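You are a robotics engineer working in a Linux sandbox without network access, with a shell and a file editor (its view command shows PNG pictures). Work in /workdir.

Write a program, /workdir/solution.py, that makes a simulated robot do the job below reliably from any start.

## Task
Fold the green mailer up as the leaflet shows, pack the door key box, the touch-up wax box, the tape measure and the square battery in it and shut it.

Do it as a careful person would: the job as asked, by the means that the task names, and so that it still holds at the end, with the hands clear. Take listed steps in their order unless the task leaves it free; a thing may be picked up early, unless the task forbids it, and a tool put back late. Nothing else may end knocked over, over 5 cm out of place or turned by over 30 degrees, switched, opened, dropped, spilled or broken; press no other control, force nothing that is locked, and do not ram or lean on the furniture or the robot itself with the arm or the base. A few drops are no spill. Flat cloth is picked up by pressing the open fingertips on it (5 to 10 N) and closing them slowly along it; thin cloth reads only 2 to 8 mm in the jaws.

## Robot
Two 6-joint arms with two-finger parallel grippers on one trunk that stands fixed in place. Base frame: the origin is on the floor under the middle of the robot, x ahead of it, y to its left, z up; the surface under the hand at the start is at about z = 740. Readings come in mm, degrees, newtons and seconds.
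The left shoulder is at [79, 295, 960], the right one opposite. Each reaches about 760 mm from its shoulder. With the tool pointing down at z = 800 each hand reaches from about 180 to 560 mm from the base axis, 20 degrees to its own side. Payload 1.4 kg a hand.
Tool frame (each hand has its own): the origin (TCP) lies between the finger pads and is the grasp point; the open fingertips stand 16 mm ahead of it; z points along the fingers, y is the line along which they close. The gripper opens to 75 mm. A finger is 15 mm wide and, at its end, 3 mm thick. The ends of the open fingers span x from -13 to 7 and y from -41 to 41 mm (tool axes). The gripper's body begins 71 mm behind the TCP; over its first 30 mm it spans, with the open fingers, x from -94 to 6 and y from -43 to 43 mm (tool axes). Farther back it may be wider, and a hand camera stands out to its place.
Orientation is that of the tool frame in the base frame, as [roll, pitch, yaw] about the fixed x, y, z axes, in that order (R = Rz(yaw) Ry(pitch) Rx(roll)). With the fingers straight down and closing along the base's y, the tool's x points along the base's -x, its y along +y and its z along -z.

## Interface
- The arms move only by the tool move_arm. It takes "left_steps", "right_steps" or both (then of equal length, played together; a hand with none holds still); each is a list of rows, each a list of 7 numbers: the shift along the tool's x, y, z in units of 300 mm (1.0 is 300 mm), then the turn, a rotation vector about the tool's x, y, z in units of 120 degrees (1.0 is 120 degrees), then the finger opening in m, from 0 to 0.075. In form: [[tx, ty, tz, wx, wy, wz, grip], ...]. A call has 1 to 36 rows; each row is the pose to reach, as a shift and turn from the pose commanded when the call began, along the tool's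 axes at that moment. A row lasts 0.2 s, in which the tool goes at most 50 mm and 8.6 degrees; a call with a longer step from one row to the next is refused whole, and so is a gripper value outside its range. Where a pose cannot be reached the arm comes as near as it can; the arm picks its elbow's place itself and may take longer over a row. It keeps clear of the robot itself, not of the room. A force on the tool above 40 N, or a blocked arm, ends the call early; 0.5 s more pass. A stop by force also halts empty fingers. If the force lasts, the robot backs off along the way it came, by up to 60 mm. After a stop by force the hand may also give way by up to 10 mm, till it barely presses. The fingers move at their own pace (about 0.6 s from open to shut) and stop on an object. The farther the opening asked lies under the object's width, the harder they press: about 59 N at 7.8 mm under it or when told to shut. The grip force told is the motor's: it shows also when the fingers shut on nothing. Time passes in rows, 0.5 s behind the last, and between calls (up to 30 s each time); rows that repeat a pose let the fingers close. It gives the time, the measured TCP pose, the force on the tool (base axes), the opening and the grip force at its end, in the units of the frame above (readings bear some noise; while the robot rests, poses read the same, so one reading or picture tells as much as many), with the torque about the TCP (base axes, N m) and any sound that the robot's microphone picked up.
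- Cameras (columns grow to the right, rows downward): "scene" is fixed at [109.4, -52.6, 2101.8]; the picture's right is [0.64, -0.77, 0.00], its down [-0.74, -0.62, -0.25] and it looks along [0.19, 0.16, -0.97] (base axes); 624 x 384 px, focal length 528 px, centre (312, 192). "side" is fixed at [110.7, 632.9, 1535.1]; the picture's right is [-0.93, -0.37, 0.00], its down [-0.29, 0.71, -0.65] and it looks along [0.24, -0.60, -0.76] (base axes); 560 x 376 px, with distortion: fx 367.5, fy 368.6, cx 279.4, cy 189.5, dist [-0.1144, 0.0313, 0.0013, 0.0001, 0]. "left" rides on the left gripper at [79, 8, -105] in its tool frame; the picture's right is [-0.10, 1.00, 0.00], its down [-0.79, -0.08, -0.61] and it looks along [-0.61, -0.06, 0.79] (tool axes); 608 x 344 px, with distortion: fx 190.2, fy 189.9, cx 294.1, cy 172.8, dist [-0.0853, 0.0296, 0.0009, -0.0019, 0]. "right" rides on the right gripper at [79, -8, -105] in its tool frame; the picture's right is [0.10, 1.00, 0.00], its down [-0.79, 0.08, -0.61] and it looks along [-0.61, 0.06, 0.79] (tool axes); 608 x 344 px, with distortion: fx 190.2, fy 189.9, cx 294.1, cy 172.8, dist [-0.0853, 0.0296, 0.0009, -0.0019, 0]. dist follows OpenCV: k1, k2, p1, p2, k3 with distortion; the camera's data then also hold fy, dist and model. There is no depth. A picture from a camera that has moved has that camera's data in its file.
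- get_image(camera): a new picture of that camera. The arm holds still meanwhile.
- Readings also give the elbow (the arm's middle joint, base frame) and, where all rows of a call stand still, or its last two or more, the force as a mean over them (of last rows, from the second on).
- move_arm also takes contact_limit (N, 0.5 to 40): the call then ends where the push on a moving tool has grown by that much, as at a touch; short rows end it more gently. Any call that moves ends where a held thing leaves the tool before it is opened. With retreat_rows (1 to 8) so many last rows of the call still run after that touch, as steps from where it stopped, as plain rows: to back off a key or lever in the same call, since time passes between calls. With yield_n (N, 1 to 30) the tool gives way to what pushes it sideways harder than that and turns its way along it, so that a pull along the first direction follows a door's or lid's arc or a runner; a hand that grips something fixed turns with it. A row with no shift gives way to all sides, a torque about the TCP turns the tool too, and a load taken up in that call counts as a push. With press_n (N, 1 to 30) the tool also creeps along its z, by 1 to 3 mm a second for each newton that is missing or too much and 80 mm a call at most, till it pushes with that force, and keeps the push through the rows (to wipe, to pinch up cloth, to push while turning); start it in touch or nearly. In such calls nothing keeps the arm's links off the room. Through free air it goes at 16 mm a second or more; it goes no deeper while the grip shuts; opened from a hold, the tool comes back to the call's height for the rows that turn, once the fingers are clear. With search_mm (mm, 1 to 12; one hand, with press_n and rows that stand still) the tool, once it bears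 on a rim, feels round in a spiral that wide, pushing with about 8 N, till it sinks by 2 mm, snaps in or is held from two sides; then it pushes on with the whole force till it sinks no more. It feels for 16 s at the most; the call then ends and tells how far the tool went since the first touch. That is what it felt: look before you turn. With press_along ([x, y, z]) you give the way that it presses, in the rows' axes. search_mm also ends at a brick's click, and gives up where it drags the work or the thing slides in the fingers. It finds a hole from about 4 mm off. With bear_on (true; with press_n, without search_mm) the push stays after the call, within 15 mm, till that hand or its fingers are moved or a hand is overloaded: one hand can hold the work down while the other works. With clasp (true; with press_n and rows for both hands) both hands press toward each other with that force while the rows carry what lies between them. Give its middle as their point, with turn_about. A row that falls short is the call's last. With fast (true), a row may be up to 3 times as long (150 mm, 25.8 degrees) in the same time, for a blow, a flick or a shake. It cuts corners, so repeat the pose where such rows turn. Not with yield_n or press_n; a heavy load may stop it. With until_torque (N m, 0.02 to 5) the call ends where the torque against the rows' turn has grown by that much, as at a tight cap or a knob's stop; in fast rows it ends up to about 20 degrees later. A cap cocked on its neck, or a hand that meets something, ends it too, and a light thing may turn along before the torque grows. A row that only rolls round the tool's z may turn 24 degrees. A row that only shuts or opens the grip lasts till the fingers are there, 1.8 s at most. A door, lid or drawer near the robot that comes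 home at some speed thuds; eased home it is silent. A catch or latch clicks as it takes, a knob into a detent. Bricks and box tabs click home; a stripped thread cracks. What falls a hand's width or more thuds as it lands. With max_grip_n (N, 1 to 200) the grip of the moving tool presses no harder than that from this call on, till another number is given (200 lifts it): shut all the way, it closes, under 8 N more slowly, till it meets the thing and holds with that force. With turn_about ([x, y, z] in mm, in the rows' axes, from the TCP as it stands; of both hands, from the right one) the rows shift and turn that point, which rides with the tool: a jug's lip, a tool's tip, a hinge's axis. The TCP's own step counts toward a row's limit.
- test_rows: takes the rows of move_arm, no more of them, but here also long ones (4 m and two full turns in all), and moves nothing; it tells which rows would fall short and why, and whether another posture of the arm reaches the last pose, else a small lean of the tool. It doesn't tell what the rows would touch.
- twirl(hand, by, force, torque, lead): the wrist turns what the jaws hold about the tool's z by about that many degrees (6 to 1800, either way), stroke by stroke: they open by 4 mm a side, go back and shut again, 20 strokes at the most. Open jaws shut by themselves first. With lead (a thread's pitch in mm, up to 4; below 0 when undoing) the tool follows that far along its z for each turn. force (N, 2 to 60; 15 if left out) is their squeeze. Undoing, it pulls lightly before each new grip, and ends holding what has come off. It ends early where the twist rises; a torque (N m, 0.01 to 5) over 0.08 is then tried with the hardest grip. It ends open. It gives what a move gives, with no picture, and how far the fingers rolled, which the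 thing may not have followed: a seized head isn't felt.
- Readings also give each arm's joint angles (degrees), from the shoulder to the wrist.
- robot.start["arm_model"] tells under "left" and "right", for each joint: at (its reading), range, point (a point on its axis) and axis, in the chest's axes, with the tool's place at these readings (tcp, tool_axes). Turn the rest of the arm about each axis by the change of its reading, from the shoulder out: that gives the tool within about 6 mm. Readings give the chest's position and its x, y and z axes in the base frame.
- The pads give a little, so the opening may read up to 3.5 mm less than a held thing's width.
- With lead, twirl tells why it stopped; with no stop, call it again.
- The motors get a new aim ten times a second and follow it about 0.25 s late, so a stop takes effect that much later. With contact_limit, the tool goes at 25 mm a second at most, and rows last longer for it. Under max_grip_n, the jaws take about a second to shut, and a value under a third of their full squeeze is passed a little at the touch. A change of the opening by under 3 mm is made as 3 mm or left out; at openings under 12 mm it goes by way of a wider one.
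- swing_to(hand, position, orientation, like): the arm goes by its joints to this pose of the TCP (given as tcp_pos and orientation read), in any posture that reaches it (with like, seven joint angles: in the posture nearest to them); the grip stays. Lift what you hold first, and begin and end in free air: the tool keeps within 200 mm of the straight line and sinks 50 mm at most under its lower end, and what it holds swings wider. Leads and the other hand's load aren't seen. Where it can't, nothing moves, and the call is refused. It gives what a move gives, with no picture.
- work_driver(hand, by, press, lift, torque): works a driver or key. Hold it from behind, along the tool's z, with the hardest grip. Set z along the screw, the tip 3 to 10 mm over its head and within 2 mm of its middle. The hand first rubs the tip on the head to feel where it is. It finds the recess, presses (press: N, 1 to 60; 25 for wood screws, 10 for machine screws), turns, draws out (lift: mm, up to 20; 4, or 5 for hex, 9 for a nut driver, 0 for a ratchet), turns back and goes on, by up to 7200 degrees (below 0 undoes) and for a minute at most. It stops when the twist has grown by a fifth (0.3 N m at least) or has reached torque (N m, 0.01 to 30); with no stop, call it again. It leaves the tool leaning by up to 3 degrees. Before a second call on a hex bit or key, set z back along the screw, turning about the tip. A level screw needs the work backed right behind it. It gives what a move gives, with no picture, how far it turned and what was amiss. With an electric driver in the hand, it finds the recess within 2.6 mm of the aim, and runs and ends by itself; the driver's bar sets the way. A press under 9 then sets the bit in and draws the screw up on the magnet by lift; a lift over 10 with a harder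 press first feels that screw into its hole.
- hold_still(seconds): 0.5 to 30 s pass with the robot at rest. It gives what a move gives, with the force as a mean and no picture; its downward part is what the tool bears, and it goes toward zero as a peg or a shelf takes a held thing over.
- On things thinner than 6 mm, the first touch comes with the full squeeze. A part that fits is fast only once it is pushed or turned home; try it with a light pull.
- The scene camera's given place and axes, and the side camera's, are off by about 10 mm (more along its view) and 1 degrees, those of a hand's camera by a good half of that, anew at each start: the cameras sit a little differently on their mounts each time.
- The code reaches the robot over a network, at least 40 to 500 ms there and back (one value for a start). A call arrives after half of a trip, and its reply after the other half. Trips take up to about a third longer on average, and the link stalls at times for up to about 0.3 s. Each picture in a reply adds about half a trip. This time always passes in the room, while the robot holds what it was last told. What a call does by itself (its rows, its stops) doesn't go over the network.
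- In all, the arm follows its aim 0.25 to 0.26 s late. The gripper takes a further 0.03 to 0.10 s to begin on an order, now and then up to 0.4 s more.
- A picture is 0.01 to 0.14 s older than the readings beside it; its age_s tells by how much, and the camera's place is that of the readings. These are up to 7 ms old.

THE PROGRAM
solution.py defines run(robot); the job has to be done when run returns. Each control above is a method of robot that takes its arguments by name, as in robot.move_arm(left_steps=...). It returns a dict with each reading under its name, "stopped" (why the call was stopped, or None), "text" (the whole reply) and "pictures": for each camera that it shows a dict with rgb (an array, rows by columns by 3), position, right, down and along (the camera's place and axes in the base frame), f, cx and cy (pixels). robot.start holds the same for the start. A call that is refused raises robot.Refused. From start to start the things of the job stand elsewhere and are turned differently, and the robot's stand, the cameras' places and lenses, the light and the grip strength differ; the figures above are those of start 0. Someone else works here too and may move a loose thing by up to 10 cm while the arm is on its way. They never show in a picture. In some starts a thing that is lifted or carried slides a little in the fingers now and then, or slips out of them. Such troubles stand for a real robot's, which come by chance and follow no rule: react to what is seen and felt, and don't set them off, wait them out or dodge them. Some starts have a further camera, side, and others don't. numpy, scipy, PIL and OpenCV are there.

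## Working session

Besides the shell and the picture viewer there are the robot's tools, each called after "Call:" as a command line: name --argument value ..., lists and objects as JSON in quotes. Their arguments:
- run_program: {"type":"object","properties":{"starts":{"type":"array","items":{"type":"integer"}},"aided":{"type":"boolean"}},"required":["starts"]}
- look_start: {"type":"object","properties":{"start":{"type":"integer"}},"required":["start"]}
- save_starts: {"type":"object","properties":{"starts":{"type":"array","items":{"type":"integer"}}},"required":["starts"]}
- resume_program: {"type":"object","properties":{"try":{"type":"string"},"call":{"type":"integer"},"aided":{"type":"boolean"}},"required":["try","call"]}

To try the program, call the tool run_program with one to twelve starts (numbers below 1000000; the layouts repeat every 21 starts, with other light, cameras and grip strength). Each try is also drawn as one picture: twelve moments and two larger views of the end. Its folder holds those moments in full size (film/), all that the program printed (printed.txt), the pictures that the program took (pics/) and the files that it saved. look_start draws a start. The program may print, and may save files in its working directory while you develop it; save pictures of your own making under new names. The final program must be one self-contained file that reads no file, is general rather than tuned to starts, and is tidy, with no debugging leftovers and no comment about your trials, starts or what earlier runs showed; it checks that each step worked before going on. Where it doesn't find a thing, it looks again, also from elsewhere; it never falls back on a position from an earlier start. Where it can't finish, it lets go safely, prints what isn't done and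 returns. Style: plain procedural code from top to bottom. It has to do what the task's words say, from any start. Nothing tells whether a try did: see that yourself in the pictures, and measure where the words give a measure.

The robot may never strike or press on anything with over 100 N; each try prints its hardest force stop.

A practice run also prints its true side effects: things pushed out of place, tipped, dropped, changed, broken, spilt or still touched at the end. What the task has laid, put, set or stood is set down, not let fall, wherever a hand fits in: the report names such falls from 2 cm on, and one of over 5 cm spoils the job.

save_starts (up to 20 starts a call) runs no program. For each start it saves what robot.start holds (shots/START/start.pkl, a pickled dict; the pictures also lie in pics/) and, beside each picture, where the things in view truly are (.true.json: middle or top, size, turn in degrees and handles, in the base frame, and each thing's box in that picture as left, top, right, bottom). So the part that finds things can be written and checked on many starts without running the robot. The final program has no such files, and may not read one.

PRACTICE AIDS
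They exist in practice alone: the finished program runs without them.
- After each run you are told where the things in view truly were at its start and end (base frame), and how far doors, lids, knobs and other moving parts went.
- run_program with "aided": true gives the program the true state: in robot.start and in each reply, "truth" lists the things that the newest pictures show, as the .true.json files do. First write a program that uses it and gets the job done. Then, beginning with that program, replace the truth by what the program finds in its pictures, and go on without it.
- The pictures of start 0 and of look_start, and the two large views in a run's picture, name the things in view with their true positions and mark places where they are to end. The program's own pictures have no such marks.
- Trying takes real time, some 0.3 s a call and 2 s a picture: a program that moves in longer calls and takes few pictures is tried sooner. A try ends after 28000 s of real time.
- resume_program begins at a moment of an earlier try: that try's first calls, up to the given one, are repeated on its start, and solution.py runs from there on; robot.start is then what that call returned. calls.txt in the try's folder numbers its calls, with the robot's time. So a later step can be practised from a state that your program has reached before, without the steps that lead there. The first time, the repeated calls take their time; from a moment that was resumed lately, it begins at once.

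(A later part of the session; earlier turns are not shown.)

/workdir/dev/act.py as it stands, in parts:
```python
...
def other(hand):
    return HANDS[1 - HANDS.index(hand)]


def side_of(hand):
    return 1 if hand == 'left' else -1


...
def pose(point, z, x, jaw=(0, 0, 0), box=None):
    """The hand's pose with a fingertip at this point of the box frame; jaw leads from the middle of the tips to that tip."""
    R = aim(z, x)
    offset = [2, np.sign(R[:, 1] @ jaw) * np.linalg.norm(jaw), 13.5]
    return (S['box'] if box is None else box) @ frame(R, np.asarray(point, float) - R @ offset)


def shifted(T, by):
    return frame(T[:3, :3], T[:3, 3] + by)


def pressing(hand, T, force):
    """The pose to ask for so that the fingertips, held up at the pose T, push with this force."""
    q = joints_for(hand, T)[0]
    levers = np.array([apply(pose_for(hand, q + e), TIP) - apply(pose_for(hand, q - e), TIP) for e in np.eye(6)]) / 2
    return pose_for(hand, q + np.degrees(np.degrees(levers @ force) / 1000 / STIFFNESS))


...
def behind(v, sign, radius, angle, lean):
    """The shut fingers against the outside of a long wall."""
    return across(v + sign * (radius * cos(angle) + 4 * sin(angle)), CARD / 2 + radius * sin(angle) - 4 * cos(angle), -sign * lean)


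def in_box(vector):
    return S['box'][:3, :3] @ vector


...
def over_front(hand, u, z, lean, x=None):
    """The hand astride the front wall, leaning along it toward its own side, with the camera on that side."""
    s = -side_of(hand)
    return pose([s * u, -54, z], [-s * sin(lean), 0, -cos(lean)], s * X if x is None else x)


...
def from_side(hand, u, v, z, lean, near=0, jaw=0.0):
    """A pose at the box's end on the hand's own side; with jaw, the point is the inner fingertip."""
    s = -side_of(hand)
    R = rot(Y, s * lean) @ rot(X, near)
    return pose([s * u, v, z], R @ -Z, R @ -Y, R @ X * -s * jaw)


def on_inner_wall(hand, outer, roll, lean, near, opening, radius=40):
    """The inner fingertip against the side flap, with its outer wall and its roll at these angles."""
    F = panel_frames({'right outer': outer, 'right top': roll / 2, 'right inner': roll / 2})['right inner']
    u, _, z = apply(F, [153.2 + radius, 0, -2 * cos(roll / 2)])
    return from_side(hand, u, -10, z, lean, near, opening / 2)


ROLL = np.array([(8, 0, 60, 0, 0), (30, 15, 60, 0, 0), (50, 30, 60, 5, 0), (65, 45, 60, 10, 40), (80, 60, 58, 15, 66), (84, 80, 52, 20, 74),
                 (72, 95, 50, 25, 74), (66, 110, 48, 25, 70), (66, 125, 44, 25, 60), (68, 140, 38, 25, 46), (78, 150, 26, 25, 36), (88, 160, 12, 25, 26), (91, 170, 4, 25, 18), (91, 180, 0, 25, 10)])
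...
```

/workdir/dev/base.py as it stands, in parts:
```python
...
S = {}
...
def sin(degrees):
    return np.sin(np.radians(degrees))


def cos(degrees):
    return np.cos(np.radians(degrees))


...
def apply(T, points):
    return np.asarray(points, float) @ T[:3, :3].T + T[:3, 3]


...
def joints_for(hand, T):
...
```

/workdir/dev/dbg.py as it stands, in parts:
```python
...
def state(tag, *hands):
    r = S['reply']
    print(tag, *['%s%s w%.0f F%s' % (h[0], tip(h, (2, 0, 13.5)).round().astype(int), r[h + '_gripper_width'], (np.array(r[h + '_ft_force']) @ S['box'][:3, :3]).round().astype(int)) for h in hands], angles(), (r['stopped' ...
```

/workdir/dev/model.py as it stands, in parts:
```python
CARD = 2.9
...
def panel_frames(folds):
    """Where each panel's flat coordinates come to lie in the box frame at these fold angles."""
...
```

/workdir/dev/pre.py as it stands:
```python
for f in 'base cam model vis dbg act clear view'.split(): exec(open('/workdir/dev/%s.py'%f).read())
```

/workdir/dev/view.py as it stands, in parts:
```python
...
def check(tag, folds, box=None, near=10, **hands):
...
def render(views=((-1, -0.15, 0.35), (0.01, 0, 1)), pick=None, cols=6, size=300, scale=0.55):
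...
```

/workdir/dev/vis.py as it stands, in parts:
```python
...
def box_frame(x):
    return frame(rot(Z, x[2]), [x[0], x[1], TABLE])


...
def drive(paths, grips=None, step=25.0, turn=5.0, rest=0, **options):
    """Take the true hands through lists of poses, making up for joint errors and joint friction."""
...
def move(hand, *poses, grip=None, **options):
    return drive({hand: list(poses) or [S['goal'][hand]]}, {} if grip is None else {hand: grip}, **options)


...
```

```bash
cd /workdir
python3 - <<'E'
s=open('dev/act.py').read()
i=s.index('ROLL = ')
s=s[:i]+'''ROLL = np.array([(8, 0, 60, 0, 0), (30, 15, 60, 0, 0), (50, 30, 60, 5, 0), (65, 45, 60, 10, 40), (80, 60, 58, 15, 66), (90, 80, 52, 20, 72),
                 (92, 100, 42, 25, 64), (92, 120, 30, 25, 54), (92, 140, 18, 25, 42), (92, 160, 8, 25, 28), (91, 170, 4, 25, 19)])


def clicks():
    return S['reply']['text'].count('click')


def right_back_wall(hand):
    """Push the back wall upright from behind."""
    way = [from_side(hand, 200, 0, 50, 55), from_side(hand, 190, 95, 35, 70), from_side(hand, 75, 95, 35, 70)]
    move(hand, *way, grip=0)
    move(hand, from_side(hand, 75, 52, 35, 70), way[2], step=6)
    move(hand, *way[1::-1]); state('righted', hand)


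def roll_side_wall(hand):
    holder = other(hand)
    above = over_front(holder, 50, 38, 38)
    drive({holder: [above, shifted(above, 32 * Z)], hand: [from_side(hand, 240, -28, 60, 55), from_side(hand, 240, -28, 25, 60)]}, {hand: 0}, step=15); state('lifted', hand, holder)
    move(hand, from_side(hand, 230, -28, 6, 60), from_side(hand, 196, -28, 6, 60), step=10); state('under', hand)
    drive({holder: [shifted(above, 28 * Z), above, pressing(holder, above, -12 * Z)],
           hand: [from_side(hand, 192, -25, 30, 60), from_side(hand, 186, -20, 42, 60), on_inner_wall(hand, *ROLL[1])]}, step=8); state('down', hand, holder)
    move(hand, *[on_inner_wall(hand, *r) for r in ROLL[1:]], grip=ROLL[1:, 4], step=6, turn=3); state('rolled', hand)


def seat_side_wall(hand):
    heard = 0
    for z in (53, 49, 56, 52):
        move(hand, from_side(hand, 85, -5, z, 6, 25), grip=18, step=5, rest=1); state('raised', hand)
        move(hand, grip=0, rest=3); state('pinched', hand)
        heard += clicks()
        for lean in (-10, -18, -25):
            move(hand, pressing(hand, from_side(hand, 85, -5, z, lean, 25), -8 * Z), step=4, turn=3, rest=1); state('lean %d' % lean, hand)
            heard += clicks()
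        move(hand, from_side(hand, 85, -5, z, -8, 25), grip=20, step=5, turn=4); state('open', hand)
        heard += clicks()
        if heard >= 2:
            break
    move(hand, from_side(hand, 85, -5, 60, 0, 25), from_side(hand, 100, -20, 100, 10, 25), from_side(hand, 190, -20, 130, 30, 15), grip=30); state('off', hand)


def on_wing(hand, angle, out, near, twist, radius=38):
    s = -side_of(hand)
    point = [s * (77 + radius * cos(angle) + 6 * sin(angle)), 62 - radius * sin(angle) + 6 * cos(angle), 106]
    return pose(point, [-s * sin(out) / cos(out), sin(near) / cos(near), -1], [-s * cos(twist), -sin(twist), 0])


WING_COURSE = np.array(((-30, 50, -10, 0), (0, 48, -5, 0), (45, 46, 5, 0), (90, 42, 20, 10), (125, 38, 30, 10), (165, 34, 36, 10)))


def fold_wing(hand):
    s = -side_of(hand)
    angles = np.arange(-30, 166, 15)
    path = [on_wing(hand, a, *[np.interp(a, WING_COURSE[:, 0], column) for column in WING_COURSE.T[1:]]) for a in angles]
    push = [in_box([-s * sin(a), -cos(a), 0]) * np.clip(a / 10, 0, 4) for a in angles]
    move(hand, shifted(path[0], in_box([s * 80, -60, 20])), shifted(path[0], in_box([s * 50, 0, 10])), path[0], grip=0); state('at wing', hand)
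    move(hand, *[pressing(hand, T, F) for T, F in zip(path, push)], step=8, rest=10); state('wing', hand, other(hand))
    move(hand, *path[:-8:-1], shifted(path[-7], in_box([s * 80, -10, 20])), step=15); state('let go', hand)


def on_tuck(lid, tuck, radius, depth=0.0):
    """A point of the tuck flap in the box frame, and the flap's direction."""
    F = panel_frames({'back': 86, 'lid': lid, 'tuck': tuck})['tuck']
    return apply(F, [0, 216.5 + radius, CARD / 2 - depth]), F[:3, 1]


def holding_tuck(hand, lid, tuck, radius=34):
    point, along = on_tuck(lid, tuck, radius)
    return pose(point + side_of(hand) * -10 * X, -along, -side_of(hand) * X)
'''
open('dev/act.py','w').write(s)
E
cat > tmp/p4.py <<'E'
exec(open('/workdir/dev/pre.py').read())
S['box']=box_frame([424,0,-90])
W={'front':86,'back':85}
for s in ('right ','left '):
    W.update({s+'front ear':90,s+'back ear':90,s+'outer':90,s+'top':80,s+'inner':100})
L=(over_front('left',50,38,38),3)
for r in WING_COURSE:
    check('w%d'%r[0],{**W,'right wing':max(r[0],0)},left=L,right=(on_wing('right',*r),0),near=12)
W.update({'right wing':90,'left wing':90})
for lid,t in ((0,0),(-5,30),(-8,60),(-10,80),(-10,95),(-10,110)):
    check('t%d'%t,{**W,'lid':lid,'tuck':t},right=(holding_tuck('right',lid,t),3),near=12)
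    print(joints_for('right',holding_tuck('right',lid,t))[0])
render(views=((-0.3,-1,0.2),),cols=6)
E
python3 tmp/p4.py
```

```text
w-30 | L m56 slab155, f+~front 2, f+~LFE 8, f+~LO 10, f+~LT 4, f+~LI 4, f-~front 0, f-~LFE 8, f-~LO 10, f-~LT 6, f-~LI 6, R m23 slab294, pair 169(f-)
w0 | L m56 slab155, f+~front 2, f+~LFE 8, f+~LO 10, f+~LT 4, f+~LI 4, f-~front 0, f-~LFE 8, f-~LO 10, f-~LT 6, f-~LI 6, R m24 slab276, f+~RW 3, f-~RW 0, pair 166(f-)
w45 | L m56 slab155, f+~front 2, f+~LFE 8, f+~LO 10, f+~LT 4, f+~LI 4, f-~front 0, f-~LFE 8, f-~LO 10, f-~LT 6, f-~LI 6, R m22 slab246, f+~RW 0, f-~RW 0, pair 149(f-)
w90 | L m56 slab155, f+~front 2, f+~LFE 8, f+~LO 10, f+~LT 4, f+~LI 4, f-~front 0, f-~LFE 8, f-~LO 10, f-~LT 6, f-~LI 6, R m27 slab219, f+~RW 0, f-~RW 0, pair 121(f-)
w125 | L m56 slab155, f+~front 2, f+~LFE 8, f+~LO 10, f+~LT 4, f+~LI 4, f-~front 0, f-~LFE 8, f-~LO 10, f-~LT 6, f-~LI 6, R m22 slab199, f+~RW 1, f-~RW 3, pair 89(cam)
w165 | L m56 slab155, f+~front 2, f+~LFE 8, f+~LO 10, f+~LT 4, f+~LI 4, f-~front 0, f-~LFE 8, f-~LO 10, f-~LT 6, f-~LI 6, R m19 slab196, f+~lid 11, f+~RW 3, f-~RW 5, pair 56(cam)
t0 | R m-40 slab274, f+~tuck 3, f-~tuck 0
[ 37.1  66.9  13.8 102.5  87.6 -53. ]
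t30 | R m3 slab279, f+~tuck 3, f-~tuck 0
[ 42.9  51.4  41.3  71.6 104.1 -49.1]
t60 | R m52 slab223, f+~tuck 2, f-~tuck 0
[ 49.7  31.6  90.7  22.  124.5 -51.7]
t80 | R m41 slab159, f+~tuck 1, f-~tuck 0
[ 53.1  31.9 109.  -14.3 137.  -61.5]
t95 | R m34 slab88, f+~tuck 1, f-~tuck 0
[ 54.9  41.  117.3 -52.9 143.9 -77.5]
t110 | R m-5 slab54, f+~tuck 0, f-~tuck 0
[ 55.1  58.1 114.  -92.5 144.6 -98.5]
```

View /workdir/tmp/m.png

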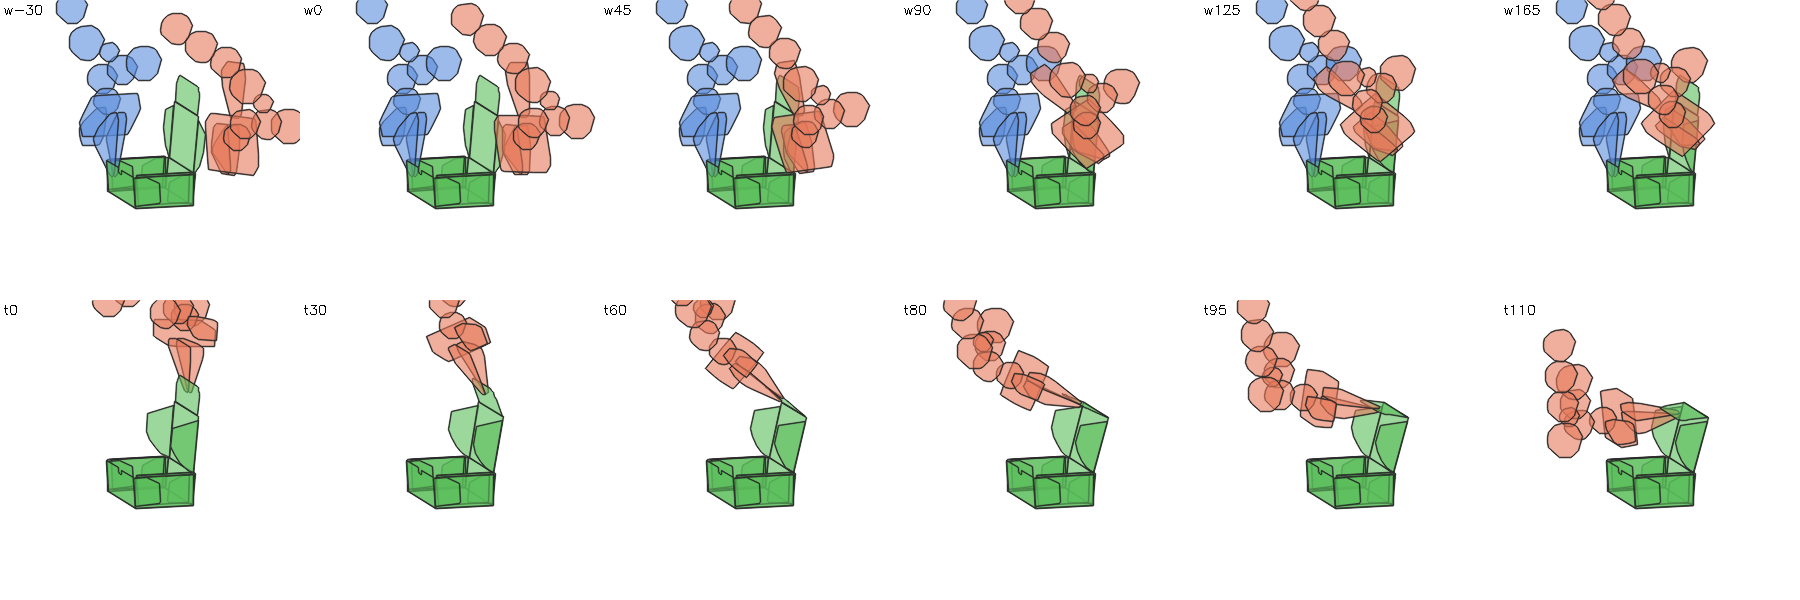

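```bash
cd /workdir; ls; ls dev runs; wc -l dev/*.py
```

```text
__pycache__
dev
pics
runs
shots
solution.py
start0
tmp
dev:
act.py
base.py
cam.py
clear.py
dbg.py
e2.py
e3.py
e4.py
e5.py
e6.py
e7.py
e8.py
e9.py
fit0.py
loc.py
mk.py
mk.sh
model.py
mont.py
pre.py
view.py
vis.py

runs:
003_start2
004_start13
005_start13
005_start2
006_start13
006_start16
006_start2
006_start5
007_start13
008_start13
009_start13
010_start13
011_start13
012_start13
013_start13
014_start13
015_start13
016_start13
017_start13
018_start13
019_start13
020_start11
021_start11
022_start11
023_start11
024_start11
025_start11
026_start11
027_start11
  288 dev/act.py
  149 dev/base.py
   26 dev/cam.py
   20 dev/clear.py
   99 dev/dbg.py
   36 dev/e2.py
   14 dev/e3.py
   29 dev/e4.py
   27 dev/e5.py
   13 dev/e6.py
   27 dev/e7.py
   29 dev/e8.py
   13 dev/e9.py
   42 dev/fit0.py
    8 dev/loc.py
    9 dev/mk.py
   59 dev/model.py
   13 dev/mont.py
    1 dev/pre.py
   58 dev/view.py
  218 dev/vis.py
 1178 total
```

```bash
cd /workdir; cat dev/base.py dev/cam.py dev/model.py
```

```text
import numpy as np
import cv2
from scipy.spatial.transform import Rotation as Rot

HANDS = ('left', 'right')
X, Y, Z = np.eye(3)
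LOWEST, HIGHEST = np.array([-148, -88, 2, -88, 2, -118]), np.array([173, 118, 175, 88, 178, 118])
S = {}


def rot(axis, degrees):
    axis = np.asarray(axis, float)
    return Rot.from_rotvec(axis / np.linalg.norm(axis) * np.radians(degrees)).as_matrix()


def sin(degrees):
    return np.sin(np.radians(degrees))


def cos(degrees):
    return np.cos(np.radians(degrees))


def unit(v):
    v = np.asarray(v, float)
    return v / np.linalg.norm(v)


def frame(R, p):
    T = np.eye(4)
    T[:3, :3], T[:3, 3] = R, p
    return T


def inv(T):
    return frame(T[:3, :3].T, -T[:3, :3].T @ T[:3, 3])


def apply(T, points):
    return np.asarray(points, float) @ T[:3, :3].T + T[:3, 3]


def turn_of(R):
    return Rot.from_matrix(R[:3, :3]).as_rotvec(degrees=True)


def aim(z, x):
    z = unit(z)
    x = unit(np.asarray(x, float) - z * np.dot(x, z))
    return np.column_stack([x, np.cross(z, x), z])


def joints_for(hand, T):
    side = 1 if hand == 'left' else -1
    R = T[:3, :3]
    w = T[:3, 3] - 166.3 * R[:, 2] - 44.0 * R[:, 0] - [60, 300 * side, 960]
    az = np.arctan2(w[1], w[0])
    c, s = np.cos(az), np.sin(az)
    L = np.array([[c, s, 0], [-s, c, 0], [0, 0, 1]]) @ R
    swing = np.arcsin(np.clip(L[1, 2], -1, 1))
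    pitch = np.arctan2(-L[2, 2], L[0, 2])
    roll = np.arctan2(L[1, 0], L[1, 1])
    r = np.hypot(w[0], w[1]) - 20 - 74 * np.cos(pitch)
    h = w[2] + 74 * np.sin(pitch)
    d = np.hypot(r, h)
    bend = np.arccos(np.clip((d * d - 264.0 ** 2 - 252.2 ** 2) / (2 * 264.0 * 252.2), -1, 1))
    upper = np.arctan2(r, h) - np.arctan2(252.2 * np.sin(bend), 264.0 + 252.2 * np.cos(bend))
    q = np.degrees([-side * az, upper, bend, pitch - upper - bend, side * swing, -side * roll])
    q += [0, 0, 13.76, 76.24, 90, 0]
    margin = min(np.min(q - LOWEST), np.min(HIGHEST - q), (508 - d) / 2)
    return q, margin


def reading(hand):
    r = S['reply']
    return frame(Rot.from_euler('xyz', r[hand + '_orientation'], degrees=True).as_matrix(), r[hand + '_tcp_pos'])


def begin(robot):
    S['robot'], S['reply'] = robot, robot.start
    S['cmd'] = {h: reading(h) for h in HANDS}
    S['grip'] = {h: min(75.0, robot.start[h + '_gripper_width']) for h in HANDS}


def blend(A, B, s):
    w = Rot.from_matrix(A[:3, :3].T @ B[:3, :3]).as_rotvec()
    return frame(A[:3, :3] @ Rot.from_rotvec(w * s).as_matrix(), A[:3, 3] + s * (B[:3, 3] - A[:3, 3]))


def in_rows(last, paths, grips, step, turn):
    """Cut the hands' paths into short rows. A grip is one opening, or one for each pose."""
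    rows, openings = {h: [] for h in paths}, {h: [] for h in paths}
    for k in range(max(map(len, paths.values()))):
        goal = {h: path[min(k, len(path) - 1)] for h, path in paths.items()}
        n = max(max(np.linalg.norm(goal[h][:3, 3] - last[h][:3, 3]) / step,
                    np.linalg.norm(turn_of(inv(last[h]) @ goal[h])) / turn) for h in paths)
        n = max(1, int(np.ceil(n)))
        for h in paths:
            grip = np.ravel((grips or {}).get(h, S['grip'][h]))
            rows[h] += [blend(last[h], goal[h], (i + 1) / n) for i in range(n)]
            openings[h] += list(np.linspace(*grip[np.clip([k - 1, k], 0, len(grip) - 1)], n + 1)[1:])
        last = goal
    return rows, openings


def play(paths, grips=None, step=40.0, turn=8.0, rest=0, **options):
    """Move the hands through lists of commanded poses, both in step with each other."""
    hands = list(paths)
    rows, openings = in_rows(S['cmd'], paths, grips, step, turn)
    for h in hands:
        rows[h] += rows[h][-1:] * rest
        openings[h] += openings[h][-1:] * rest
    for first in range(0, len(rows[hands[0]]), 36):
        steps = {}
        for h in hands:
            moves = [inv(S['cmd'][h]) @ T for T in rows[h][first:first + 36]]
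            steps[h + '_steps'] = [[*map(float, M[:3, 3] / 300), *map(float, turn_of(M) / 120), float(w) / 1000]
                                   for M, w in zip(moves, openings[h][first:])]
            S['grip'][h] = openings[h][first:first + 36][-1]
        S['reply'] = S['robot'].move_arm(**steps, **options)
        if S['reply']['stopped']:
            S['cmd'] = {h: reading(h) for h in HANDS}
            break
        for h in hands:
            S['cmd'][h] = rows[h][first:first + 36][-1]
    return S['reply']['stopped']


def go(hand, *poses, grip=None, **options):
    return play({hand: list(poses) or [S['cmd'][hand]]}, {} if grip is None else {hand: grip}, **options)


def look(camera):
    reply = S['robot'].get_image(camera=camera)
    S['seen'] = reply
    return reply['pictures'][camera]


def pose_for(hand, q):
    side = 1 if hand == 'left' else -1
    A = rot(Z, -side * q[0])
    upper, fore, wrist = rot(Y, q[1]), rot(Y, q[1] + q[2] - 90), rot(Y, q[1] + q[2] + q[3] - 90)
    R = A @ wrist @ rot(Z, side * (q[4] - 90)) @ rot(X, -side * q[5]) @ np.array([[0, 0, 1], [0, 1, 0], [-1, 0, 0]])
    w = A @ (20 * X + upper @ [0, 0, 264.0] + fore @ [245.0, 0, 60.0] + wrist @ [74.0, 0, 0]) + [60, 300 * side, 960]
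    return frame(R, w + 166.3 * R[:, 2] + 44.0 * R[:, 0])


def joint_reading(hand):
    return np.delete(S['reply'][hand + '_joint angles'], 2).astype(float)


def camera_frame(pic):
    along = unit(pic['along'])
    return frame(aim(along, pic['right']), pic['position'])


def project(pic, C, points):
    """Pixels and depths of points for a camera standing at the frame C."""
    q = (np.asarray(points, float) - C[:3, 3]) @ C[:3, :3]
    depth = q[..., 2]
    x, y = q[..., 0] / np.maximum(depth, 1.0), q[..., 1] / np.maximum(depth, 1.0)
    k1, k2, p1, p2, k3 = pic['dist'] if pic.get('dist') is not None else (0, 0, 0, 0, 0)
    r2 = np.minimum(x * x + y * y, 4.0)
    k = 1 + r2 * (k1 + r2 * (k2 + r2 * k3))
    xd = x * k + 2 * p1 * x * y + p2 * (r2 + 2 * x * x)
    yd = y * k + p1 * (r2 + 2 * y * y) + 2 * p2 * x * y
    return np.stack([pic['f'] * xd + pic['cx'] - 0.5, pic.get('fy', pic['f']) * yd + pic['cy'] - 0.5], -1), depth


def sample(image, pixels):
    shape = pixels.shape[:-1]
    flat = np.clip(pixels.reshape(-1, 2), -5, 5000).astype(np.float32)
    pad = np.resize(flat, (-(-len(flat) // 512) * 512, 2)).reshape(-1, 512, 2)
    out = cv2.remap(image, pad, None, cv2.INTER_LINEAR, borderMode=cv2.BORDER_REPLICATE)
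    return out.reshape(-1, *image.shape[2:])[:len(flat)].reshape(*shape, *image.shape[2:])


CARD = 2.9
TABLE = 740.0


def mirrored(points):
    return [(-u, v) for u, v in points[::-1]]


def flipped(points):
    return [(u, -v) for u, v in points[::-1]]


EAR = [(85, 57), (130, 57), (133, 60.5), (133, 95), (109, 108), (85, 110.5)]
WING = [(77, 113), (85, 115), (94, 119.5), (106, 130), (117, 144), (125, 159), (125, 192), (77, 209)]
TUCK = [(71.5, 216.5), (71.5, 250), (70, 257), (66, 263), (60, 267), (53, 268)]
FRONT = [(0, -100.5), (5.5, -102), (9.5, -106), (11, -111.5), (85, -111.5), (85, -54)]
BACK = [(85, 54), (85, 111.7)]
BASE = [(88.3, -54), (88.3, 54)]
LID = [(77, 111.7), (77, 216.5)]
PANELS = {'base': (None, None, None, BASE + mirrored(BASE)),
          'front': ('base', (0, -54), -X, FRONT + mirrored(FRONT)[:-1]),
          'back': ('base', (0, 54), X, BACK + mirrored(BACK)),
          'lid': ('back', (0, 111.7), X, LID + mirrored(LID)),
          'tuck': ('lid', (0, 216.5), X, TUCK + mirrored(TUCK))}
for name, parent, hinge, shape in (('front ear', 'front', 85, flipped(EAR)), ('back ear', 'back', 85, EAR), ('wing', 'lid', 77, WING),
                                   ('outer', 'base', 88.3, [(88.3, -54.3), (146.3, -54.3), (146.3, 54.3), (88.3, 54.3)]),
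                                   ('top', 'outer', 146.3, [(146.3, -51), (153.2, -51), (153.2, 51), (146.3, 51)]),
                                   ('inner', 'top', 153.2, [(153.2, -50.5), (207.5, -47.5), (207.5, 47.5), (153.2, 50.5)])):
    for side, word in ((1, 'right '), (-1, 'left ')):
        PANELS[word + name] = (parent if parent in PANELS else word + parent, (side * hinge, 0), -side * Y,
                               shape if side > 0 else mirrored(shape))


def panel_frames(folds):
    """Where each panel's flat coordinates come to lie in the box frame at these fold angles."""
    frames = {'base': np.eye(4)}
    for name, (parent, hinge, axis, _) in PANELS.items():
        if parent:
            R, pivot = rot(axis, folds.get(name, 0.0)), np.array([*hinge, CARD / 2])
            frames[name] = frames[parent] @ frame(R, pivot - R @ pivot)
    return frames


def edge_samples(spacing=4.0):
    """Points along the cut edges of the flat blank: panel, place and outward normal."""
    names, points, normals = [], [], []
    shapes = [np.array(p[3], np.float32) for p in PANELS.values()]
    for name, shape in zip(PANELS, shapes):
        for a, b in zip(shape, np.roll(shape, -1, 0)):
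            length = np.linalg.norm(b - a)
            normal = np.array([b[1] - a[1], a[0] - b[0]]) / length
            count = max(1, round(length / spacing))
            for s in (np.arange(count) + 0.5) / count:
                p = a + s * (b - a)
                if all(cv2.pointPolygonTest(other, tuple(map(float, p + normal)), False) < 0 for other in shapes):
                    names.append(name), points.append([*p, 0]), normals.append([*normal, 0])
    return np.array(names), np.array(points), np.array(normals)
```

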